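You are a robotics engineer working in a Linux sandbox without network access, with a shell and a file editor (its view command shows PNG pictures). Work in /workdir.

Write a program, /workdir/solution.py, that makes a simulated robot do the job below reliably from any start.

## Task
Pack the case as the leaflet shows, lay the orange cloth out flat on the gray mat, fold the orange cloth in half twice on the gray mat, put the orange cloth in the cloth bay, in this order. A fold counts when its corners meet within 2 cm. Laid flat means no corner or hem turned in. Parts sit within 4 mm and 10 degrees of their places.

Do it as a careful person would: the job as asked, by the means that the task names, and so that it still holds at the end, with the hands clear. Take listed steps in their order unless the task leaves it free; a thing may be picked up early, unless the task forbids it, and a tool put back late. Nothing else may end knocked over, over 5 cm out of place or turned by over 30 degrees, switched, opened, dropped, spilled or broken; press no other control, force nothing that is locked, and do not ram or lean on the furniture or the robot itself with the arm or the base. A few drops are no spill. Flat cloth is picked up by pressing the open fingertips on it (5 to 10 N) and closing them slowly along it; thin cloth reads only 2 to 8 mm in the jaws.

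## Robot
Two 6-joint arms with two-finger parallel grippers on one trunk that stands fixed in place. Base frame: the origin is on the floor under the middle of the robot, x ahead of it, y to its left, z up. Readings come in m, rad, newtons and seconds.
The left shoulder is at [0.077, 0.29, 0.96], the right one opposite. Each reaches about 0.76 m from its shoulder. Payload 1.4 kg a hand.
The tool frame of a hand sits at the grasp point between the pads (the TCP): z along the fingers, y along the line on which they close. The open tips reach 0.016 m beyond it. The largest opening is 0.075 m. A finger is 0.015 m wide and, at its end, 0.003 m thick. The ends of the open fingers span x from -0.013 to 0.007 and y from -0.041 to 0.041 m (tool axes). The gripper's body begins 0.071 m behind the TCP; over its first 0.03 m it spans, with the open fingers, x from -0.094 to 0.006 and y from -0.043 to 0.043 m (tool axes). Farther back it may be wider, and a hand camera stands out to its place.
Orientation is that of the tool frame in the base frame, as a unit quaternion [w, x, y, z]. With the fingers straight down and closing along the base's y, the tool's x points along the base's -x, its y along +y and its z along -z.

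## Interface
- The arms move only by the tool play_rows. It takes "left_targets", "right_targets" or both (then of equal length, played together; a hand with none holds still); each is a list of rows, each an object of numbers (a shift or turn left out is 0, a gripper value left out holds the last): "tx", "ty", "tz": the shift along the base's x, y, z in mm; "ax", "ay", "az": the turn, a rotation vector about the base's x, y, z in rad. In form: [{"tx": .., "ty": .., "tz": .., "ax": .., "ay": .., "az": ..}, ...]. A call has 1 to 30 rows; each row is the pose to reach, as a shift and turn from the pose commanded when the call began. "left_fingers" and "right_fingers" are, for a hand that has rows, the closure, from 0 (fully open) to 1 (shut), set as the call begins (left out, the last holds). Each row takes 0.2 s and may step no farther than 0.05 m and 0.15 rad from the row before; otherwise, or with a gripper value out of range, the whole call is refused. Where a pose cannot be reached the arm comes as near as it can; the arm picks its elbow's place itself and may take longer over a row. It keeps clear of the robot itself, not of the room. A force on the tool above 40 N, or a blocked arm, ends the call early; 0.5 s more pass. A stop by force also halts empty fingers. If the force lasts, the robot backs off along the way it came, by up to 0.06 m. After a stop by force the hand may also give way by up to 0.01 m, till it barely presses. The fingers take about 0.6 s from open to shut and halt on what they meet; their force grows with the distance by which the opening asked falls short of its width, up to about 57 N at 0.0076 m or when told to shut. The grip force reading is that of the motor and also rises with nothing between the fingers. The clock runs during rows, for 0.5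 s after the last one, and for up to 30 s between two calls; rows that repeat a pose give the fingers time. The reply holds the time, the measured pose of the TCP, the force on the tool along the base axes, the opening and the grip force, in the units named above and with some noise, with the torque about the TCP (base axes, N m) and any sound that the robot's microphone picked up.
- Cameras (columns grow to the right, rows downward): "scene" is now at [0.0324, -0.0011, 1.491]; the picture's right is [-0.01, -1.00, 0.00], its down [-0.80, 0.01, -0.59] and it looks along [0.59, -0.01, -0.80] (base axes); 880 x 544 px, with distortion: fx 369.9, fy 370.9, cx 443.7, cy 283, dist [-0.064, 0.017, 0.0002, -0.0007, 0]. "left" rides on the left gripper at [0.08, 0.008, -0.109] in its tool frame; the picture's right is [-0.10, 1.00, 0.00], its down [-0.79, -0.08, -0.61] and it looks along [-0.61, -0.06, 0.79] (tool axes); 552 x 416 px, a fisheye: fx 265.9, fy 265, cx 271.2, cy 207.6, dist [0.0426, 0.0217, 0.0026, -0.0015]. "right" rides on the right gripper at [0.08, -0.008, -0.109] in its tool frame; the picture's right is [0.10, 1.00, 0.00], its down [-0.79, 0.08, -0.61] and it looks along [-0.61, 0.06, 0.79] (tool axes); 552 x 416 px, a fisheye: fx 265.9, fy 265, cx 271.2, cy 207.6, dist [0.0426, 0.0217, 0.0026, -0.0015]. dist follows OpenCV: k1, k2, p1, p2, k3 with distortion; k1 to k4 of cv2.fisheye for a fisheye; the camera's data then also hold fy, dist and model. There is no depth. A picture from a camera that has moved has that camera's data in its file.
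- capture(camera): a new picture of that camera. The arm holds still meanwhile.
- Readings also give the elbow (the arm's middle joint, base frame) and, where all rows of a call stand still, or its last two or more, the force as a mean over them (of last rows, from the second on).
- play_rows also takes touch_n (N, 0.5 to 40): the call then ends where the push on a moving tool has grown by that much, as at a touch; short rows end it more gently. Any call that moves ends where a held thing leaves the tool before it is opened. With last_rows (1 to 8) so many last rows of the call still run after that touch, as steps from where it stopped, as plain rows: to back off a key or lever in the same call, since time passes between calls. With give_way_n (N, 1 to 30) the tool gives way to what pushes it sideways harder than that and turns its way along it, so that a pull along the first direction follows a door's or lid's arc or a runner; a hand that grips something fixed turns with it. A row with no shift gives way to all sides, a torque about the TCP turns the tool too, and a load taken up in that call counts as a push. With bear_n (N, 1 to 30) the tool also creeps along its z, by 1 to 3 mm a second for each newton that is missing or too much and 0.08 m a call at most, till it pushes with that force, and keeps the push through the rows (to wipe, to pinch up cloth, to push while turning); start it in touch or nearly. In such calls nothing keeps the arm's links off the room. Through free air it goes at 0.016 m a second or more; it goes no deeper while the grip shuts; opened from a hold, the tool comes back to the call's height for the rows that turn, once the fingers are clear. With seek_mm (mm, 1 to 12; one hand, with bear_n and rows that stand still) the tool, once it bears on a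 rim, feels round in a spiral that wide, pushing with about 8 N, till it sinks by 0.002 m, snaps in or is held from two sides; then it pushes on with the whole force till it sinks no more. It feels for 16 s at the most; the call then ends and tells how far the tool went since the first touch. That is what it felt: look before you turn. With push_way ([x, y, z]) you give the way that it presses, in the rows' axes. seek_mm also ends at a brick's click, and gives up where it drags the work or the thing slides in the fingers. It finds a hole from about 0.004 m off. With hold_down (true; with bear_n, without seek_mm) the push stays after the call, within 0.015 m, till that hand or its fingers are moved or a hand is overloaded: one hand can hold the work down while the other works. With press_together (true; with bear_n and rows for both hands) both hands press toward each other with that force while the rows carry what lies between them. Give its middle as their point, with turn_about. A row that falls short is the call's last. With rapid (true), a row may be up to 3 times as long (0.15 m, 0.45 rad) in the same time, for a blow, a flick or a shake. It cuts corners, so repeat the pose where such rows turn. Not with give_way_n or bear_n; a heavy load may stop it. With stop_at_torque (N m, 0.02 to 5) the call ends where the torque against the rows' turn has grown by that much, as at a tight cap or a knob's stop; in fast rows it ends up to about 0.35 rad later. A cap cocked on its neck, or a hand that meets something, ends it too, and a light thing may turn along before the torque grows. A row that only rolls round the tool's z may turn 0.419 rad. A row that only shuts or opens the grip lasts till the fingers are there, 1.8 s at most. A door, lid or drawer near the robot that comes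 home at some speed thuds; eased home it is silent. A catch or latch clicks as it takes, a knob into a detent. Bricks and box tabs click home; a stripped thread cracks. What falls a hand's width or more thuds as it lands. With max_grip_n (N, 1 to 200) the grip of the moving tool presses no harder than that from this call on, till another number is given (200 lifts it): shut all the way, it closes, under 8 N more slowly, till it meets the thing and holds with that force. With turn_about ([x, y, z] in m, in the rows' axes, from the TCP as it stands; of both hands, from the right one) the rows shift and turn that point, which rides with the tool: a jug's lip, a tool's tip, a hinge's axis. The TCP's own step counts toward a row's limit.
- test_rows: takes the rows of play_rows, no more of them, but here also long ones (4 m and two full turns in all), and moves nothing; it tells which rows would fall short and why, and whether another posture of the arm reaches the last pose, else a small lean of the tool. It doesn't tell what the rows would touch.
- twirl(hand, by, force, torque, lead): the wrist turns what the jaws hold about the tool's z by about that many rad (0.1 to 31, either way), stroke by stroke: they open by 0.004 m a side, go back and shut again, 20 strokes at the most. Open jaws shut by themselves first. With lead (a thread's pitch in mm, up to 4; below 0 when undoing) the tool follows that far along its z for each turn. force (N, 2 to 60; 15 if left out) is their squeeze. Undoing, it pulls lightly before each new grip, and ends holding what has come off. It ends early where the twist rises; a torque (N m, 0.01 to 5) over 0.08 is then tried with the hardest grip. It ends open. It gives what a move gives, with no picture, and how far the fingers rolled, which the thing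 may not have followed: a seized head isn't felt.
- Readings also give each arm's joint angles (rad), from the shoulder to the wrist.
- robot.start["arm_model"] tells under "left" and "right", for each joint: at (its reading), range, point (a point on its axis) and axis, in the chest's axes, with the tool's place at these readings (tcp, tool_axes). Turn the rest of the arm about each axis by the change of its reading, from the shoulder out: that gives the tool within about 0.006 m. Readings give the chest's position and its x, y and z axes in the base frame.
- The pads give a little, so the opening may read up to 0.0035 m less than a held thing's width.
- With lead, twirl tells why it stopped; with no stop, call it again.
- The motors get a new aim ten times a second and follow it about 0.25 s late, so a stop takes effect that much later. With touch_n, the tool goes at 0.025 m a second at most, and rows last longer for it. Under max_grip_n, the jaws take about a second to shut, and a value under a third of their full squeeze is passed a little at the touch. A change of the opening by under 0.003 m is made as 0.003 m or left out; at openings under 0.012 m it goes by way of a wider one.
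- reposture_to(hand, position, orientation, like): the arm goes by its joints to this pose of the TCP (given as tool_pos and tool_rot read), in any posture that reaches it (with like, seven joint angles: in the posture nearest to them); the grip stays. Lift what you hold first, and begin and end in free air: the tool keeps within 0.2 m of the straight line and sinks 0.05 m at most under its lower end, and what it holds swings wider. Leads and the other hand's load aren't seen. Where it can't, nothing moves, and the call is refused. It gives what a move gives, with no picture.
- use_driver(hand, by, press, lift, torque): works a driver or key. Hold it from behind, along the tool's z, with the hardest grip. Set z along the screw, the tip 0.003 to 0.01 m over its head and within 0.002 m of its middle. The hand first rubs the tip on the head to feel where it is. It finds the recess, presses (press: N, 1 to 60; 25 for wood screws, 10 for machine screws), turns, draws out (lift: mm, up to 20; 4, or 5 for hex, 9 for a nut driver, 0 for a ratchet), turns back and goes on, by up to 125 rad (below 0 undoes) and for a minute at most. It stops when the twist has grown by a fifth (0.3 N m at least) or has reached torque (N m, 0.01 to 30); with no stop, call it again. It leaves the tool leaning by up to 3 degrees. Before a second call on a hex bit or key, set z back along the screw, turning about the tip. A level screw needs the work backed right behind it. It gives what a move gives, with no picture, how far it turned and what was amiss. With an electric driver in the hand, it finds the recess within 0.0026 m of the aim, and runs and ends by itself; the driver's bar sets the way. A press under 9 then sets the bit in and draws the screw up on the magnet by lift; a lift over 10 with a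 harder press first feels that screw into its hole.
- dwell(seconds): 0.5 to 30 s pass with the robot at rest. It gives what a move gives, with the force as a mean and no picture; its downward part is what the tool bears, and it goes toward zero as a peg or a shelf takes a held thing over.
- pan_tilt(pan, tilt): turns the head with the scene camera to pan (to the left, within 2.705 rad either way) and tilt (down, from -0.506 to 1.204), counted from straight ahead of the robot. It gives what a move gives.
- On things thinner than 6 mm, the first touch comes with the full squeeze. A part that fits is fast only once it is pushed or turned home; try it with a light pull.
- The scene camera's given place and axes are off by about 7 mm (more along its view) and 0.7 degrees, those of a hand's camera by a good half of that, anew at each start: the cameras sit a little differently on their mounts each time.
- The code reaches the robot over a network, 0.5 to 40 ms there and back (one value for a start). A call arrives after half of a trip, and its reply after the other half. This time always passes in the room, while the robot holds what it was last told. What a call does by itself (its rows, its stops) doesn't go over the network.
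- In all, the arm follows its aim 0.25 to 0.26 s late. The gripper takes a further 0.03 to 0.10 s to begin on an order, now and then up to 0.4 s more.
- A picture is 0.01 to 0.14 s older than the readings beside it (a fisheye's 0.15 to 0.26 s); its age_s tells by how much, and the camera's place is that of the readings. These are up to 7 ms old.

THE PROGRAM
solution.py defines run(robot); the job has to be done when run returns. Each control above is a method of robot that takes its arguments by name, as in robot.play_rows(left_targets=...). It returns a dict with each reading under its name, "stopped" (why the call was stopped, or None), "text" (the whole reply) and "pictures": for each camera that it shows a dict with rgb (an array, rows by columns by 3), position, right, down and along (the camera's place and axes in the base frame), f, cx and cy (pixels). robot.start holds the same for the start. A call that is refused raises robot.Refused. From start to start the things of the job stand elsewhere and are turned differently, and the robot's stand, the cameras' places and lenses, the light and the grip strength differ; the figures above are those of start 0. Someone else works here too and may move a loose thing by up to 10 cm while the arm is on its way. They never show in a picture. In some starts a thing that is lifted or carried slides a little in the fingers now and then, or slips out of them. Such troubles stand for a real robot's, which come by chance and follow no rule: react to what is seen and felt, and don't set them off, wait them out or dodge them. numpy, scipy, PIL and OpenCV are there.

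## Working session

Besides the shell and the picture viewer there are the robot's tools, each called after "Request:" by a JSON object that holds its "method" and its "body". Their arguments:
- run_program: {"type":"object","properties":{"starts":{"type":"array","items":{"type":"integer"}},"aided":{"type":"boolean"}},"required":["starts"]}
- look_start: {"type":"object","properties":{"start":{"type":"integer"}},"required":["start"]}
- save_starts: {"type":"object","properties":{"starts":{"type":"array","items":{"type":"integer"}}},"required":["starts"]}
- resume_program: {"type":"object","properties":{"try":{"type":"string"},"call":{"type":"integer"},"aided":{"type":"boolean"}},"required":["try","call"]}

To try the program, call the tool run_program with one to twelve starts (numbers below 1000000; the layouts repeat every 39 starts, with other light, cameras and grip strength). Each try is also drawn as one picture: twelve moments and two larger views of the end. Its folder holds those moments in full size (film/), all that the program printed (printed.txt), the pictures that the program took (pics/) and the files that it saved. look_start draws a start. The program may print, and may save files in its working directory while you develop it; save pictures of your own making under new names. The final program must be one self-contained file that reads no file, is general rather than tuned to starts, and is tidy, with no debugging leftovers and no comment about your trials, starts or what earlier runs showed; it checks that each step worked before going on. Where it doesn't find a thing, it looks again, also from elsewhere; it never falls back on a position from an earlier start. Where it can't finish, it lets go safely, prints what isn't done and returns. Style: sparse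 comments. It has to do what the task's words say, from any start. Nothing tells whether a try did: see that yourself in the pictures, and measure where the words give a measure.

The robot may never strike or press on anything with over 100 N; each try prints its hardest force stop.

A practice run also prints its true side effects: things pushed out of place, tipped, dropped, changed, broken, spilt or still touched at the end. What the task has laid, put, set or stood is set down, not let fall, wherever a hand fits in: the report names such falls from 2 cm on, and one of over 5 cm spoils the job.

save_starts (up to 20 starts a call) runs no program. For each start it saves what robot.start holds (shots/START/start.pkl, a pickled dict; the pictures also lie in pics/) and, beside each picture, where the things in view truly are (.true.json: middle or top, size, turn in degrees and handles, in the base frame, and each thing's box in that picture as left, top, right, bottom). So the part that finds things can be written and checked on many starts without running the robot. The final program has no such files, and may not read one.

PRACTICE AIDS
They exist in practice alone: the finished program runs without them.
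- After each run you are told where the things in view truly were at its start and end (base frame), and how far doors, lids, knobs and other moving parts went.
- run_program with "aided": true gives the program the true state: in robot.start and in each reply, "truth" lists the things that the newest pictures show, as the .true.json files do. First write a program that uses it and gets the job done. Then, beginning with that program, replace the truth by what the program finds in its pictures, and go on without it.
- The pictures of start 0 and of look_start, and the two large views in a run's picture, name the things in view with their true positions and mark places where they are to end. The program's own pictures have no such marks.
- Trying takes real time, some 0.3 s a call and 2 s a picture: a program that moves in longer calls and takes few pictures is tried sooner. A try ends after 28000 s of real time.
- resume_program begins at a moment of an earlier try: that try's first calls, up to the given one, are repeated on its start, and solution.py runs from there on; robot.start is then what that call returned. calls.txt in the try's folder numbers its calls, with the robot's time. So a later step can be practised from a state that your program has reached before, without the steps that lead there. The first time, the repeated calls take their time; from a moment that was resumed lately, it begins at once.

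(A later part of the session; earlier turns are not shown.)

Request:
{"method": "run_program", "body": {"starts": [7,4,14,19], "aided": true}}

```text
start 7: the program ran to its end; ended at 260 s after 150 calls; force stops 0; side effects: none; picture: runs/039_start7/film.png
truly, at the start (base frame, m): splicing block middle [0.474, -0.631, 0.755], turned 26.0 degrees; leader roll middle [0.389, -0.611, 0.748], turned 139.0 degrees; leader roll middle [0.383, -0.499, 0.757], turned -84.0 degrees; splicing roll middle [0.292, -0.558, 0.753], turned -172.0 degrees; head brush middle [0.461, -0.47, 0.784], turned 12.0 degrees; oil bottle middle [0.252, -0.619, 0.777], turned -132.0 degrees; head cleaner bottle middle [0.519, -0.488, 0.787], turned -111.0 degrees; swab tube middle [0.355, -0.419, 0.788], turned 50.0 degrees; orange cloth middle [0.414, 0.115, 0.757], its own corners [[0.416, 0.23, 0.741], [0.421, 0.134, 0.741], [0.478, 0.009, 0.741], [0.332, 0.11, 0.741]], 27% lying open; gray mat top [0.395, 0.04, 0.74], turned -90.0 degrees; cloth bay top [0.458, -0.282, 0.753], turned -90.0 degrees; case board middle [0.395, -0.36, 0.744], turned -90.0 degrees; tape care case middle [0.395, -0.282, 0.774], turned -90.0 degrees
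truly, at the end (base frame, m): splicing block middle [0.474, -0.631, 0.755], turned 26.0 degrees; leader roll middle [0.389, -0.611, 0.748], turned 139.0 degrees; leader roll middle [0.383, -0.499, 0.757], turned -84.0 degrees; splicing roll middle [0.292, -0.558, 0.753], turned -172.0 degrees; head brush middle [0.461, -0.47, 0.784], turned 12.0 degrees; oil bottle middle [0.252, -0.619, 0.777], turned -132.0 degrees; head cleaner bottle middle [0.519, -0.488, 0.787], turned -111.0 degrees; swab tube middle [0.355, -0.419, 0.788], turned 50.0 degrees; orange cloth middle [0.339, 0.069, 0.744], its own corners [[0.284, 0.203, 0.741], [0.35, -0.015, 0.741], [0.332, -0.036, 0.74], [0.285, 0.199, 0.742]], 43% lying open; gray mat top [0.395, 0.04, 0.74], turned -90.0 degrees; cloth bay top [0.458, -0.282, 0.753], turned -90.0 degrees; case board middle [0.395, -0.36, 0.744], turned -90.0 degrees; tape care case middle [0.395, -0.282, 0.774], turned -90.0 degrees

start 4: the program ran to its end; ended at 260 s after 153 calls; force stops 0; side effects: none; picture: runs/039_start4/film.png
truly, at the start (base frame, m): splicing block middle [0.289, -0.515, 0.761], turned -138.0 degrees; leader roll middle [0.519, -0.376, 0.757], turned -172.0 degrees; leader roll middle [0.383, -0.537, 0.748], turned 70.0 degrees; splicing roll middle [0.512, -0.541, 0.748], turned -126.0 degrees; head brush middle [0.44, -0.449, 0.784], turned -168.0 degrees; oil bottle middle [0.449, -0.583, 0.777], turned -101.0 degrees; head cleaner bottle middle [0.427, -0.373, 0.787], turned -105.0 degrees; swab tube middle [0.365, -0.408, 0.788], turned 50.0 degrees; orange cloth middle [0.349, 0.141, 0.754], its own corners [[0.34, 0.259, 0.741], [0.364, 0.176, 0.741], [0.417, 0.072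, 0.741], [0.421, 0.143, 0.741]], 25% lying open; gray mat top [0.395, 0.09, 0.74], turned -90.0 degrees; cloth bay top [0.458, -0.232, 0.753], turned -90.0 degrees; case board middle [0.395, -0.31, 0.744], turned -90.0 degrees; tape care case middle [0.395, -0.232, 0.774], turned -90.0 degrees
truly, at the end (base frame, m): splicing block middle [0.289, -0.515, 0.761], turned -138.0 degrees; leader roll middle [0.519, -0.376, 0.757], turned -172.0 degrees; leader roll middle [0.383, -0.537, 0.748], turned 70.0 degrees; splicing roll middle [0.512, -0.541, 0.748], turned -126.0 degrees; head brush middle [0.44, -0.449, 0.784], turned -168.0 degrees; oil bottle middle [0.449, -0.583, 0.777], turned -101.0 degrees; head cleaner bottle middle [0.427, -0.373, 0.787], turned -105.0 degrees; swab tube middle [0.365, -0.408, 0.788], turned 50.0 degrees; orange cloth middle [0.353, 0.085, 0.745], its own corners [[0.306, -0.043, 0.741], [0.312, 0.214, 0.74], [0.31, 0.217, 0.741], [0.292, -0.033, 0.749]], 45% lying open; gray mat top [0.395, 0.09, 0.74], turned -90.0 degrees; cloth bay top [0.458, -0.232, 0.753], turned -90.0 degrees; case board middle [0.395, -0.31, 0.744], turned -90.0 degrees; tape care case middle [0.395, -0.232, 0.774], turned -90.0 degrees

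start 14: the program ran to its end; ended at 344 s after 210 calls; force stops 0; side effects: none; picture: runs/039_start14/film.png
truly, at the start (base frame, m): splicing block middle [0.511, -0.567, 0.755], turned -23.0 degrees; leader roll middle [0.322, -0.386, 0.757], turned -176.0 degrees; leader roll middle [0.249, -0.382, 0.757], turned -94.0 degrees; splicing roll middle [0.512, -0.372, 0.757], turned 104.0 degrees; head brush middle [0.424, -0.572, 0.775], turned -146.0 degrees; oil bottle middle [0.441, -0.395, 0.786], turned 39.0 degrees; head cleaner bottle middle [0.339, -0.573, 0.778], turned -35.0 degrees; swab tube middle [0.379, -0.535, 0.755], turned 23.0 degrees; orange cloth middle [0.332, 0.104, 0.757], its own corners [[0.341, 0.222, 0.743], [0.343, 0.125, 0.741], [0.399, 0.035, 0.741], [0.235, 0.097, 0.74]], 28% lying open; gray mat top [0.395, 0.09, 0.74], turned -90.0 degrees; cloth bay top [0.458, -0.232, 0.753], turned -90.0 degrees; case board middle [0.395, -0.31, 0.744], turned -90.0 degrees; tape care case middle [0.395, -0.232, 0.774], turned -90.0 degrees
truly, at the end (base frame, m): splicing block middle [0.511, -0.567, 0.755], turned -23.0 degrees; leader roll middle [0.322, -0.386, 0.757], turned -176.0 degrees; leader roll middle [0.249, -0.382, 0.757], turned -94.0 degrees; splicing roll middle [0.512, -0.372, 0.757], turned 104.0 degrees; head brush middle [0.424, -0.572, 0.775], turned -146.0 degrees; oil bottle middle [0.441, -0.395, 0.786], turned 39.0 degrees; head cleaner bottle middle [0.339, -0.573, 0.778], turned -35.0 degrees; swab tube middle [0.379, -0.535, 0.755], turned 23.0 degrees; orange cloth middle [0.352, 0.108, 0.746], its own corners [[0.314, 0.245, 0.741], [0.338, 0.035, 0.741], [0.279, -0.001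, 0.745], [0.407, 0.126, 0.746]], 37% lying open; gray mat top [0.395, 0.09, 0.74], turned -90.0 degrees; cloth bay top [0.458, -0.232, 0.753], turned -90.0 degrees; case board middle [0.395, -0.31, 0.744], turned -90.0 degrees

start 19: the program ran to its end; ended at 455 s after 264 calls; force stops 0; side effects: none; picture: runs/039_start19/film.png
truly, at the start (base frame, m): splicing block middle [0.546, -0.522, 0.755], turned 172.0 degrees; leader roll middle [0.312, -0.448, 0.756], turned 87.0 degrees; leader roll middle [0.297, -0.342, 0.757], turned -153.0 degrees; splicing roll middle [0.529, -0.344, 0.757], turned -16.0 degrees; head brush middle [0.518, -0.414, 0.784], turned 116.0 degrees; oil bottle middle [0.413, -0.331, 0.786], turned -119.0 degrees; head cleaner bottle middle [0.595, -0.348, 0.787], turned 126.0 degrees; swab tube middle [0.435, -0.509, 0.779], turned -155.0 degrees; orange cloth middle [0.396, 0.195, 0.754], its own corners [[0.374, 0.287, 0.741], [0.415, 0.22, 0.741], [0.476, 0.126, 0.741], [0.303, 0.143, 0.741]], 29% lying open; gray mat top [0.445, 0.14, 0.74], turned -90.0 degrees; cloth bay top [0.508, -0.182, 0.753], turned -90.0 degrees; case board middle [0.445, -0.26, 0.744], turned -90.0 degrees; tape care case middle [0.445, -0.182, 0.774], turned -90.0 degrees
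truly, at the end (base frame, m): splicing block middle [0.546, -0.522, 0.755], turned 172.0 degrees; leader roll middle [0.312, -0.448, 0.756], turned 87.0 degrees; leader roll middle [0.297, -0.342, 0.757], turned -153.0 degrees; splicing roll middle [0.529, -0.344, 0.757], turned -16.0 degrees; head brush middle [0.518, -0.414, 0.784], turned 116.0 degrees; oil bottle middle [0.413, -0.331, 0.786], turned -119.0 degrees; head cleaner bottle middle [0.595, -0.348, 0.787], turned 126.0 degrees; swab tube middle [0.435, -0.509, 0.779], turned -155.0 degrees; orange cloth middle [0.348, 0.087, 0.744], its own corners [[0.281, -0.031, 0.741], [0.289, -0.033, 0.741], [0.305, 0.211, 0.744], [0.325, 0.157, 0.741]], 43% lying open; gray mat top [0.445, 0.14, 0.74], turned -90.0 degrees; cloth bay top [0.508, -0.182, 0.753], turned -90.0 degrees
```

```bash
cd /workdir; for d in runs/039_*; do echo == $d; grep -B3 "checkpoint f1" $d/log.txt | grep -E "TRUE|area" | sed 's/  */ /g' | cut -c1-170; grep -E "RESULT|NOQUAD|BADFOLD|Error" $d/log.txt | sed 's/  */ /g; s/^[^R]*RESULT//'; done
```

```text
== runs/039_start14
[91 173s] TRUE open 0.4700 top 0.7590 corners [[-109, 125, 1], [-96, -138, 2], [-95, -141, 4], [-94, 120, 3]]
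[91 173s] area 0.481 1(-100,-139 a83 f0.9) x(23,-139 a93 f0.4) x(21,132 a87 f0.4) 0(-108,125 a86 f0.4) [124 272 129 265]
 1 0.5200 (0.04, 0.0013, 7.0) w 2.4@57 then 2.4 z [108 120] moved [ 88 107] gap 3 -> 27 pic 103
 -1 0.5200 (0.04, 0.0018, 12.0) w 2.4@58 then 2.4 z [ 98 122] moved [ 86 101] gap 15 -> 30 pic 123
 1 0.2800 (0.04, 0.0008, 7.0) w 5.9@45 then 5.9 z [44 82] moved [87 58] gap 7 -> 55 pic 143
 -1 0.2800 (0.03, 0.0013, 7.0) w 2.2@58 then 2.0 z [89 95] moved [157 162] gap 9 -> 16 pic 162
 1 0.7200 (0.04, 0.0018, 12.0) w 2.6@12 then 2.6 z [ 85 126] moved [ 90 108] gap 60 -> 66 pic 182
 -1 0.7200 (0.04, 0.0013, 7.0) w 2.0@58 then 2.0 z [102 13] moved [101 46] gap 135 -> 132 pic 202
== runs/039_start19
[146 285s] TRUE open 0.4900 top 0.7570 corners [[-175, -184, 1], [-165, -184, 4], [-150, 75, 3], [-156, 73, 3]]
[146 285s] area 0.494 0(-174,-184 a88 f0.3) x(-40,-196 a87 f0.3) x(-27,77 a86 f0.4) 3(-154,75 a91 f0.5) [134 274 127 260]
 1 0.5200 (0.04, 0.0008, 7.0) w 2.5@50 then 2.5 z [88 95] moved [93 95] gap 10 -> 12 pic 158
 -1 0.5200 (0.03, 0.0013, 7.0) w 3.4@15 then 3.4 z [119 82] moved [99 68] gap 5 -> 57 pic 177
 1 0.2800 (0.04, 0.0018, 12.0) w 2.8@49 then 2.8 z [79 72] moved [69 57] gap 13 -> 13 pic 197
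 -1 0.2800 (0.04, 0.0013, 7.0) w 7.3@34 then 7.0 z [24 69] moved [83 60] gap 2 -> 52 pic 217
 1 0.7200 (0.03, 0.0013, 7.0) w 3.1@8 then 3.1 z [100 98] moved [94 91] gap 6 -> 10 pic 236
 -1 0.7200 (0.04, 0.0008, 7.0) w 2.8@10 then 2.5 z [122 68] moved [100 62] gap 65 -> 59 pic 256
== runs/039_start4
[112 200s] TRUE open 0.4800 top 0.7590 corners [[-113, -134, 1], [-99, 128, 1], [-93, 128, 2], [-109, -128, 4]]
[112 200s] area 0.492 0(-114,-135 a84 f0.8) x(18,-142 a91 f0.3) x(27,128 a87 f0.5) 1(-99,127 a93 f0.6) [133 271 127 263]
 1 0.5200 (0.04, 0.0018, 12.0) w 3.1@20 then 3.1 z [ 84 111] moved [88 97] gap 7 -> 34 pic 124
 -1 0.5200 (0.04, 0.0013, 7.0) w 2.7@13 then 2.7 z [119 125] moved [98 92] gap 4 -> 10 pic 144
[153 260s] NOQUAD
== runs/039_start7
[90 167s] TRUE open 0.4900 top 0.7560 corners [[-127, 164, 1], [-120, -95, 1], [-119, -96, 2], [-120, 163, 2]]
[90 167s] area 0.491 1(-119,-96 a91 f0.4) x(8,-100 a91 f0.4) x(3,169 a88 f0.3) 0(-128,161 a87 f0.4) [127 269 133 258]
 1 0.5200 (0.03, 0.0013, 7.0) w 7.4@33 then 7.3 z [ 6 107] moved [ 0 86] gap 1 -> 132 pic 101
 -1 0.5200 (0.04, 0.0008, 7.0) w 8.2@52 then 8.1 z [94 99] moved [87 87] gap 8 -> 5 pic 121
 1 0.2800 (0.04, 0.0013, 7.0) w 2.6@5 then 2.6 z [57 40] moved [ 74 100] gap 9 -> 34 pic 141
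[150 260s] NOQUAD
```

```bash
cd /workdir; wc -l src/*.py; cat mk.sh; cat devtail.py
```

```text
   247 src/a_geom.py
   268 src/b_edges.py
   421 src/c_arm.py
   131 src/d_parts.py
   168 src/e_find.py
   157 src/f_plan.py
   387 src/g_pack.py
   170 src/h_pinch.py
   111 src/i_outline.py
   193 src/j_cloth.py
   169 src/k_spread.py
   169 src/l_fold.py
  2591 total
#!/bin/bash
cat /workdir/src/[a-y]_*.py /workdir/devtail.py $1 > /workdir/solution.py; python3 -m py_compile /workdir/solution.py; date

# ---- dev only ----
import pickle, time as _time, traceback, os
_LOG=open('log.txt','w')
_now=[0.0,0]
def log(*a):
    _LOG.write('[%d %.0fs] '%(_now[1],_now[0])+' '.join(np.array2string(x,precision=4,suppress_small=True,max_line_width=250) if isinstance(x,np.ndarray) else ('%.4f'%x if isinstance(x,float) else str(x)) for x in a)+'\n'); _LOG.flush()
class Tap:
    def __init__(s,robot):
        s.r=robot; s.start=robot.start; s.Refused=robot.Refused; s.rec=[]; s.truth=robot.start.get('truth'); s.hook=None
    def __getattr__(s,n):
        f=getattr(s.r,n)
        def g(**k):
            _now[1]+=1
            r=f(**k); _now[0]=r.get('time',_now[0])
            if r.get('truth'): s.truth=r['truth']
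            if r.get('stopped'): log('  STOP',r['stopped'][:250])
            for l in r.get('text','').split('\n'):
                if 'as far as the arm' in l and n!='test_rows': log('  SHORT',l[:200])
            s.rec.append((n,k,r)); return r
        return g
def checkpoint(name,rig,**extra):
    rb=rig.robot; rig.robot=None
    try: pickle.dump((_now[1],dict(site=rig.site.__dict__,fix=rig.scene_fix,arms={n:{k:v for k,v in a.__dict__.items() if k!='chain'} for n,a in rig.arms.items()},start=rb.start0 if 'start0' in rb.__dict__ else rb.start,extra=extra)),open('cp_%s.pkl'%name,'wb'))
    finally: rig.robot=rb
    log('checkpoint',name,'call',_now[1])
def restore(robot,path):
    n,d=pickle.load(open(path,'rb')); now=robot.start; robot.start=d['start']; robot.start0=d['start']; rig=Rig(robot); _now[1]=n
    rig.site=Site.__new__(Site); rig.site.__dict__.update(d['site']); rig.scene_fix=d['fix']
    for k,a in rig.arms.items():
        a.__dict__.update(d['arms'][k])
        if 'aimed' not in d['arms'][k]: a.rest_at(a.command)
    return rig,d['extra']
_V={}; _look=Rig.look; _scene=Rig.scene
def _keep(rig,v):
    _V[_now[1]]=pack_views([v])[0]; _V['site']=rig.site.__dict__; return v
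Rig.look=lambda self,*a,**k:_keep(self,_look(self,*a,**k))
Rig.scene=lambda self,*a,**k:_keep(self,_scene(self,*a,**k))
def run(robot):
    robot=Tap(robot); t=_time.time()
    try: experiment(robot)
    except DevStop: log("DEVSTOP")
    except Exception:
        log(traceback.format_exc()); print(traceback.format_exc()[-600:])
    finally:
        log('wall',_time.time()-t); pickle.dump((robot.start,robot.rec),open('rec.pkl','wb')); pickle.dump(_V,open('views.pkl','wb'))
def pack_views(views): return [{k:v for k,v in w.__dict__.items() if k not in ('_tones','shades')} for w in views]
def unpack_views(ds):
    out=[]
    for d in ds:
        v=View.__new__(View); v.__dict__.update(d); v._tones={}; v.shades=None; out.append(v)
    return out
START=int(os.path.basename(os.getcwd()).split('start')[-1]) if 'start' in os.path.basename(os.getcwd()) else -1
def quick(robot):
    """calibration from the 008 runs, without the tour"""
    n,d=pickle.load(open('/workdir/runs/008_start%d/cp_cal.pkl'%START,'rb')); rig=Rig(robot)
    rig.site=Site.__new__(Site); rig.site.__dict__.update(d['site']); rig.scene_fix=d['fix']
    for k,a in rig.arms.items():
        for key in ('errors','cov','mount'): setattr(a,key,d['arms'][k][key])
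    rig.go({arm: shifted(arm.T, (0, 0, max(0.0, 0.97 - arm.at[2]))) for arm in rig.arms.values()}, OPEN)
    rig.park(rig.arms.values()); rig.face(apply(rig.site.poses['mat'],(0,-0.06,TABLE_Z)))
    return rig
def true_cloth(rig,note=''):
    T=rig.robot.truth; m=[t for t in rig.robot.start['truth'] if t['name']=='gray mat'][0]['top']
    c=[t for t in T if t['name']=='orange cloth']
    if not c: log(note,'cloth not in truth'); return None,None
    c=c[0]; own=np.array(c['own_corners'])-(m[0],m[1],0)
    log(note,'TRUE open',c['lies_open'],'top',c['top_z'],'corners',(own-(0,0,TABLE_Z)).round(3).__mul__(1000).astype(int).tolist())
    D=np.sort(np.linalg.norm(own[:,None]-own,axis=2)[np.triu_indices(4,1)])
    if D[1]<0.06: log(note,'MEET',(D[D<0.1]*1000).round(1))
    M=rig.site.poses['mat']
    return apply(M,own),apply(M,np.array(c['centre'])-(m[0],m[1],0))
PICS=0
HOOK=None
def peek(H,note,arms=()):
    if PICS and (PICS is True or PICS==1 or note in PICS):
        H.rig.scene(); true_cloth(H.rig,note)
        for a in arms: H.rig.robot.capture(camera=a.name)

class DevStop(Exception): pass
def DEVSTOP(): raise DevStop()
T0=[0.0]; LIMIT=420
def packed_bodies(rig):
    P=Packer(rig); return [p.body(P.goal(p))[::3] for p in P.parts]
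```

```bash
cd /workdir; cat src/j_cloth.py
```

```text
SIDE, FROM_HEM, FROM_SIDE, EMPTY, FRICTION, PUSH, FORCE = 0.265, 0.023, 0.012, 0.0006, 0.9, 2.0, 7.0


def curve(start, end, height, shape):
    """Points from the start to the end, by rows of the share of the way and the share of the height."""
    runs, heights = np.array(shape, float).T
    return start + np.outer(runs, end - start) + np.outer(heights * height, UP)


RISING = ((0, 0), (0, 0.12), (0.1, 0.4), (0.3, 0.7), (0.6, 0.95), (1, 1))
TRAILING = ((0, 1), (0, 0.91), (0.17, 0.82), (0.35, 0.71), (0.57, 0.53), (0.8, 0.32), (1.07, 0.11), (1.06, 0.08), (1, 0))
TURNING = ((0, 0), (0.08, 0.25), (0.24, 0.62), (0.42, 0.94), (0.58, 1), (0.74, 0.72), (0.9, 0.3), (1, 0))


class Grip:
    """Where to pinch a corner so that the ridge in the fingers runs along its hem to the next corner, or the last."""

    def __init__(self, corner, onward):
        self.along = unit(corner.inward + (1 if onward else -1) * np.cross(corner.inward, UP))
        self.into = unit(corner.inward - (1 if onward else -1) * np.cross(corner.inward, UP))
        self.point = corner.point + FROM_HEM * self.into + FROM_SIDE * self.along


class Hands:
    """Both hands' ways with the cloth."""

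    def __init__(self, rig, bodies):
        guard = np.mgrid[0.176:0.177, -0.44:0.441:0.011, TABLE_Z:0.87:0.012].reshape(3, -1).T
        self.rig, self.site, self.room = rig, rig.site, Room(rig.site, [guard, *bodies])
        self.arms = (rig.left, rig.right)
        self.mat = rig.site.poses["mat"][:3, 3] + TABLE_Z * UP
        self.outline, self.wary = None, True

    def stand_by(self, arms):
        """Sends the hands to the sides of the mat, where their cameras look at it."""
        grid = np.array(list(itertools.product((-0.9, -0.6, -0.3, 0, 0.3, 0.6, 0.9), (-0.3, -0.15, 0, 0.2), ROLLS)))
        cost = np.sum(((grid - (0, -0.3, 0)) / (0.6, 0.25, 0.7)) ** 2, 1)
        posts = [Stances(arm, vec(min(self.mat[0], 0.38), self.mat[1] + 0.02 + 0.32 * arm.side, 1.01),
                         grid - (arm.side * np.pi / 2, 0, 0), cost) for arm in arms]
        if goals := {post.arm: post.T[0] for post in posts if norm(post.arm.at - post.T[0, :3, 3]) > 0.03}:
            self.rig.go(goals, OPEN)

    def survey(self):
        self.outline = Outline(self.rig.scene(), self.site)
        self.truth = true_cloth(self.rig)  # DEV
        log('area %.3f' % (self.outline.area / SIDE ** 2), ' '.join('%s(%d,%d a%d f%.1f)' % ('x' if self.truth is None or self.truth[0] is None or (d := np.linalg.norm((self.truth[0] - c.point)[:, :2], axis=1)).min() > 0.01 else d.argmin(), *(c.point - self.mat)[:2] * 1000, np.degrees(c.angle), c.flaw) for c in self.outline.corners), (sides_of(q) * 1000).astype(int) if (q := self.outline.quad()) else '')  # DEV
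        return self.outline

    def look_from_the_sides(self):
        self.stand_by(self.arms)
        self.outline.compare([Outline(self.rig.look(arm), self.site) for arm in self.arms])
        log('parallax', [int(c.parallax * 1000) for c in self.outline.corners])  # DEV

    @staticmethod
    def check(stopped):
        if stopped:
            raise Setback(stopped)

    def bear(self, handling, k, steps, opening=None, push=0.0):
        """Presses down near one of the points, by steps of a shift for each hand and a force."""
        self.rig.play({arm: [pressing(arm, handling.pose(arm, k, shifts.get(arm, 0) - 0.002 * UP), push - newtons * UP)
                             for shifts, newtons in steps] for arm in handling.arms}, opening, free=False)

    def glide(self, routes, newtons):
        """Slides the pressing fingers through their poses, pushing ahead by what friction holds them back."""
        counts, paths = np.max([self.rig.counts(poses, 0.009) for poses in routes.values()], 0), {}
        for arm, poses in routes.items():
            rows = [(nudged(T, share * gap(T, on)), unit(gap(T, on)[:3])) for T, on, count in zip(poses, poses[1:], counts)
                    for share in np.arange(1, count + 1) / count]
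            paths[arm] = [pressing(arm, shifted(T, -0.002 * UP), newtons * (FRICTION * way - UP))
                          for T, way in rows + [rows[-1], rows[-1], (poses[-1], 0.0)]]
        self.rig.play(paths, free=False)
        for a, poses in routes.items(): log('  slid', a.name, (gap(poses[0], a.T)[:3] * 1000).round(), (gap(poses[0], poses[-1])[:3] * 1000).round(), a.force)  # DEV

    def slide(self, handling, k, shifts, newtons=3.0):
        self.glide({arm: [handling.pose(arm, k), handling.pose(arm, k, shift)] for arm, shift in shifts.items()}, newtons)
        handling.shift(shifts)

    def press(self, handling, newtons):
        """Comes down on the first points, unless the cloth no longer lies there as it was seen."""
        rig, arms = self.rig, handling.arms
        self.check(not handling.feasible and "the cloth is out of reach")
        log('press', [(a.name, ((handling.routes[a][0] - self.mat) * 1000).astype(int)[:2].tolist(), handling.angles[a][0].round(2).tolist(), handling.angles[a][-1].round(2).tolist()) for a in arms], 'cost', handling.cost)  # DEV
        if idle := [arm for arm in self.arms if arm not in arms and arm.at[0] > 0.15]:
            rig.park(idle)
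        self.check(rig.go(handling.above(self.room, 0, 0.17, 0.06), handling.opening))
        self.check(rig.play(rig.lines({arm: [T] for arm, T in handling.above(self.room, 0, 0.09).items()}, 0.03, 1)))
        change = max(self.outline.mismatch(rig.look(arm), handling.routes[arm][0], 0.05) for arm in arms)
        log('  change', change)  # DEV
        self.wary = not self.wary or change < 0.3
        self.check(not self.wary and "the cloth was moved")
        self.check(rig.play(rig.lines({arm: [handling.pose(arm, 0, height * UP) for height in (0.03, 0.012, 0.005)]
                                       for arm in arms}, 0.03, 1)))
        self.bear(handling, 0, [({}, newtons * share) for share in (0, 0.5, 1, 1)])
        for a in arms: log('  pressed', a.name, 'miss', (gap(handling.pose(a, 0), a.T) * 1000).round(1)[:3], 'F', a.force)  # DEV
        peek(self, 'pressed', arms)  # DEV

    def pinch(self, handling):
        """Takes up a ridge of the top layer."""
        self.press(handling, 7.0)
        self.bear(handling, 0, [({}, 7.0)], 0.0)
        self.test_grip(handling, {})

    def plough(self, handling, inward, thickness):
        """Takes up all the layers at a side: the outer finger, skimming the mat, closes on the inner one at the first point."""
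        (arm,), wide = handling.arms, handling.opening
        self.check(not handling.feasible and "the cloth is out of reach")
        openings = np.r_[np.linspace(wide, 0.0125, round((wide - 0.0125) / 0.009) + 1), 0]
        stance = handling.angles[arm][0]
        rolls = lowering(stance[0], -inward) * thickness / np.maximum(openings - 0.0015, 0.012)
        stance[2] = rolls[0]
        handling.shift({arm: -wide / 2 * inward})
        self.press(handling, FORCE)
        for opening, stance[2] in zip(openings[1:], rolls[1:]):
            self.bear(handling, 0, [({arm: (wide - opening) / 2 * inward}, FORCE)], opening, PUSH * inward)
            peek(self, 'closing', handling.arms)  # DEV
        handling.shift({arm: wide / 2 * inward})
        self.test_grip(handling, {arm: -inward})

    def test_grip(self, handling, outward):
        self.rig.play(self.rig.lines(handling.poses([0], 0.001 * UP), rest=1), free=False)
        for a in handling.arms: log('  shut', a.name, a.width, a.squeeze)  # DEV
        peek(self, 'shut', handling.arms)  # DEV
        if any(arm.width < EMPTY for arm in handling.arms):
            self.open_out(handling, 0, outward)
            self.withdraw(handling, 0)
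            raise Setback("the cloth was not pinched")

    def carry(self, handling, first=1, last=None, step=0.025):
        """Follows the routes; after a stop, from the next point on."""
        last = handling.count - 1 if last is None else last
        self.check(not handling.feasible and "the way is out of reach")
        for _ in range(3):
            stopped = self.rig.play(self.rig.lines(handling.poses(range(first, last + 1)), step, 1))
            for a in handling.arms: log('  carried', a.name, a.width, a.squeeze, 'miss', (gap(handling.pose(a, last), a.T) * 1000).round(1)[:3], 'F', a.force)  # DEV
            if not stopped:
                return
            nearest = np.argmin(sum(np.linalg.norm(route - arm.at, axis=1) for arm, route in handling.routes.items()))
            first = int(np.clip(nearest + 1, first, last))
        raise Setback(stopped)

    def land(self, handling, k, newtons):
        """Presses down on what lies under one of the points."""
        handling.shift({arm: (self.site.floor(route[k]) + arm.width / 2 * abs(np.sin(handling.angles[arm][k, 2]))
                              - route[k][2]) * UP for arm, route in handling.routes.items()})
        self.bear(handling, k, [({}, 0), ({}, newtons)])

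    def open_out(self, handling, k, outward, newtons=3.0):
        """Bears down and opens so that the outer fingers alone move, which draws the ridges flat."""
        self.land(handling, k, newtons)
        shifts = {arm: way * handling.opening / 2 for arm, way in outward.items()}
        for share in (0.5, 1):
            self.bear(handling, k, [({arm: shift * share for arm, shift in shifts.items()}, newtons)], handling.opening * share)
        handling.shift(shifts)
        peek(self, 'opened', handling.arms)  # DEV

    def sweep(self, handling):
        """Lets go of a hem that was turned over, stands the fingers up around its flap and strokes that out."""
        (arm,), rig = handling.arms, self.rig
        ahead, rolled = unit(handling.slides[arm] * (1, 1, 0)), handling.pose(arm, -1)
        aside = rolled[:3, 1] * np.sign(rolled[2, 1]) * (abs(rolled[2, 1]) > 0.2)
        for opening in (0.012, 0.024):
            rig.play(rig.lines({arm: [shifted(rolled, opening / 2 * aside)]}), opening, free=False)
        peek(self, 'let go', handling.arms)  # DEV
        handling.angles[arm][-1, 2] = 0.0
        rig.play(rig.lines({arm: [handling.pose(arm, -1, 0.004 * ahead * norm(aside) + 0.001 * UP)]}, rest=1), free=False)
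        peek(self, 'upright', handling.arms)  # DEV
        handling.shift(handling.slides)
        self.carry(handling, handling.count - 1, step=0.01)
        peek(self, 'swept', handling.arms)  # DEV

    def withdraw(self, handling, k=-1):
        rig, arms = self.rig, handling.arms
        near, far = handling.above(self.room, k, 0.09), handling.above(self.room, k, 0.17, 0.06)
        rig.play(rig.lines({arm: [handling.pose(arm, k, 0.03 * UP), near[arm], far[arm]] for arm in arms}))
        self.stand_by(arms)

    def clear(self):
        """From wherever they stand, the hands set down what they hold and go back."""
        rig = self.rig
        if holding := [arm for arm in self.arms if EMPTY < arm.width < 0.009]:
            with contextlib.suppress(Unfinished):
                rig.play(rig.lines({arm: [shifted(arm.T, min(self.site.floor(arm.at) + 0.035 - arm.at[2], 0) * UP)]
                                    for arm in holding}))
            rig.hold(holding, JAWS)
        for arm in self.arms:
            for height in (0.03, 0.06, 0.06):
                with contextlib.suppress(Unfinished):
                    if arm.at[2] < 0.9:
                        rig.move(arm, [shifted(arm.T, height * (UP + 0.3 * unit((arm.base - arm.at) * (arm.at[0] > 0.3))))])
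        self.stand_by(self.arms)
```

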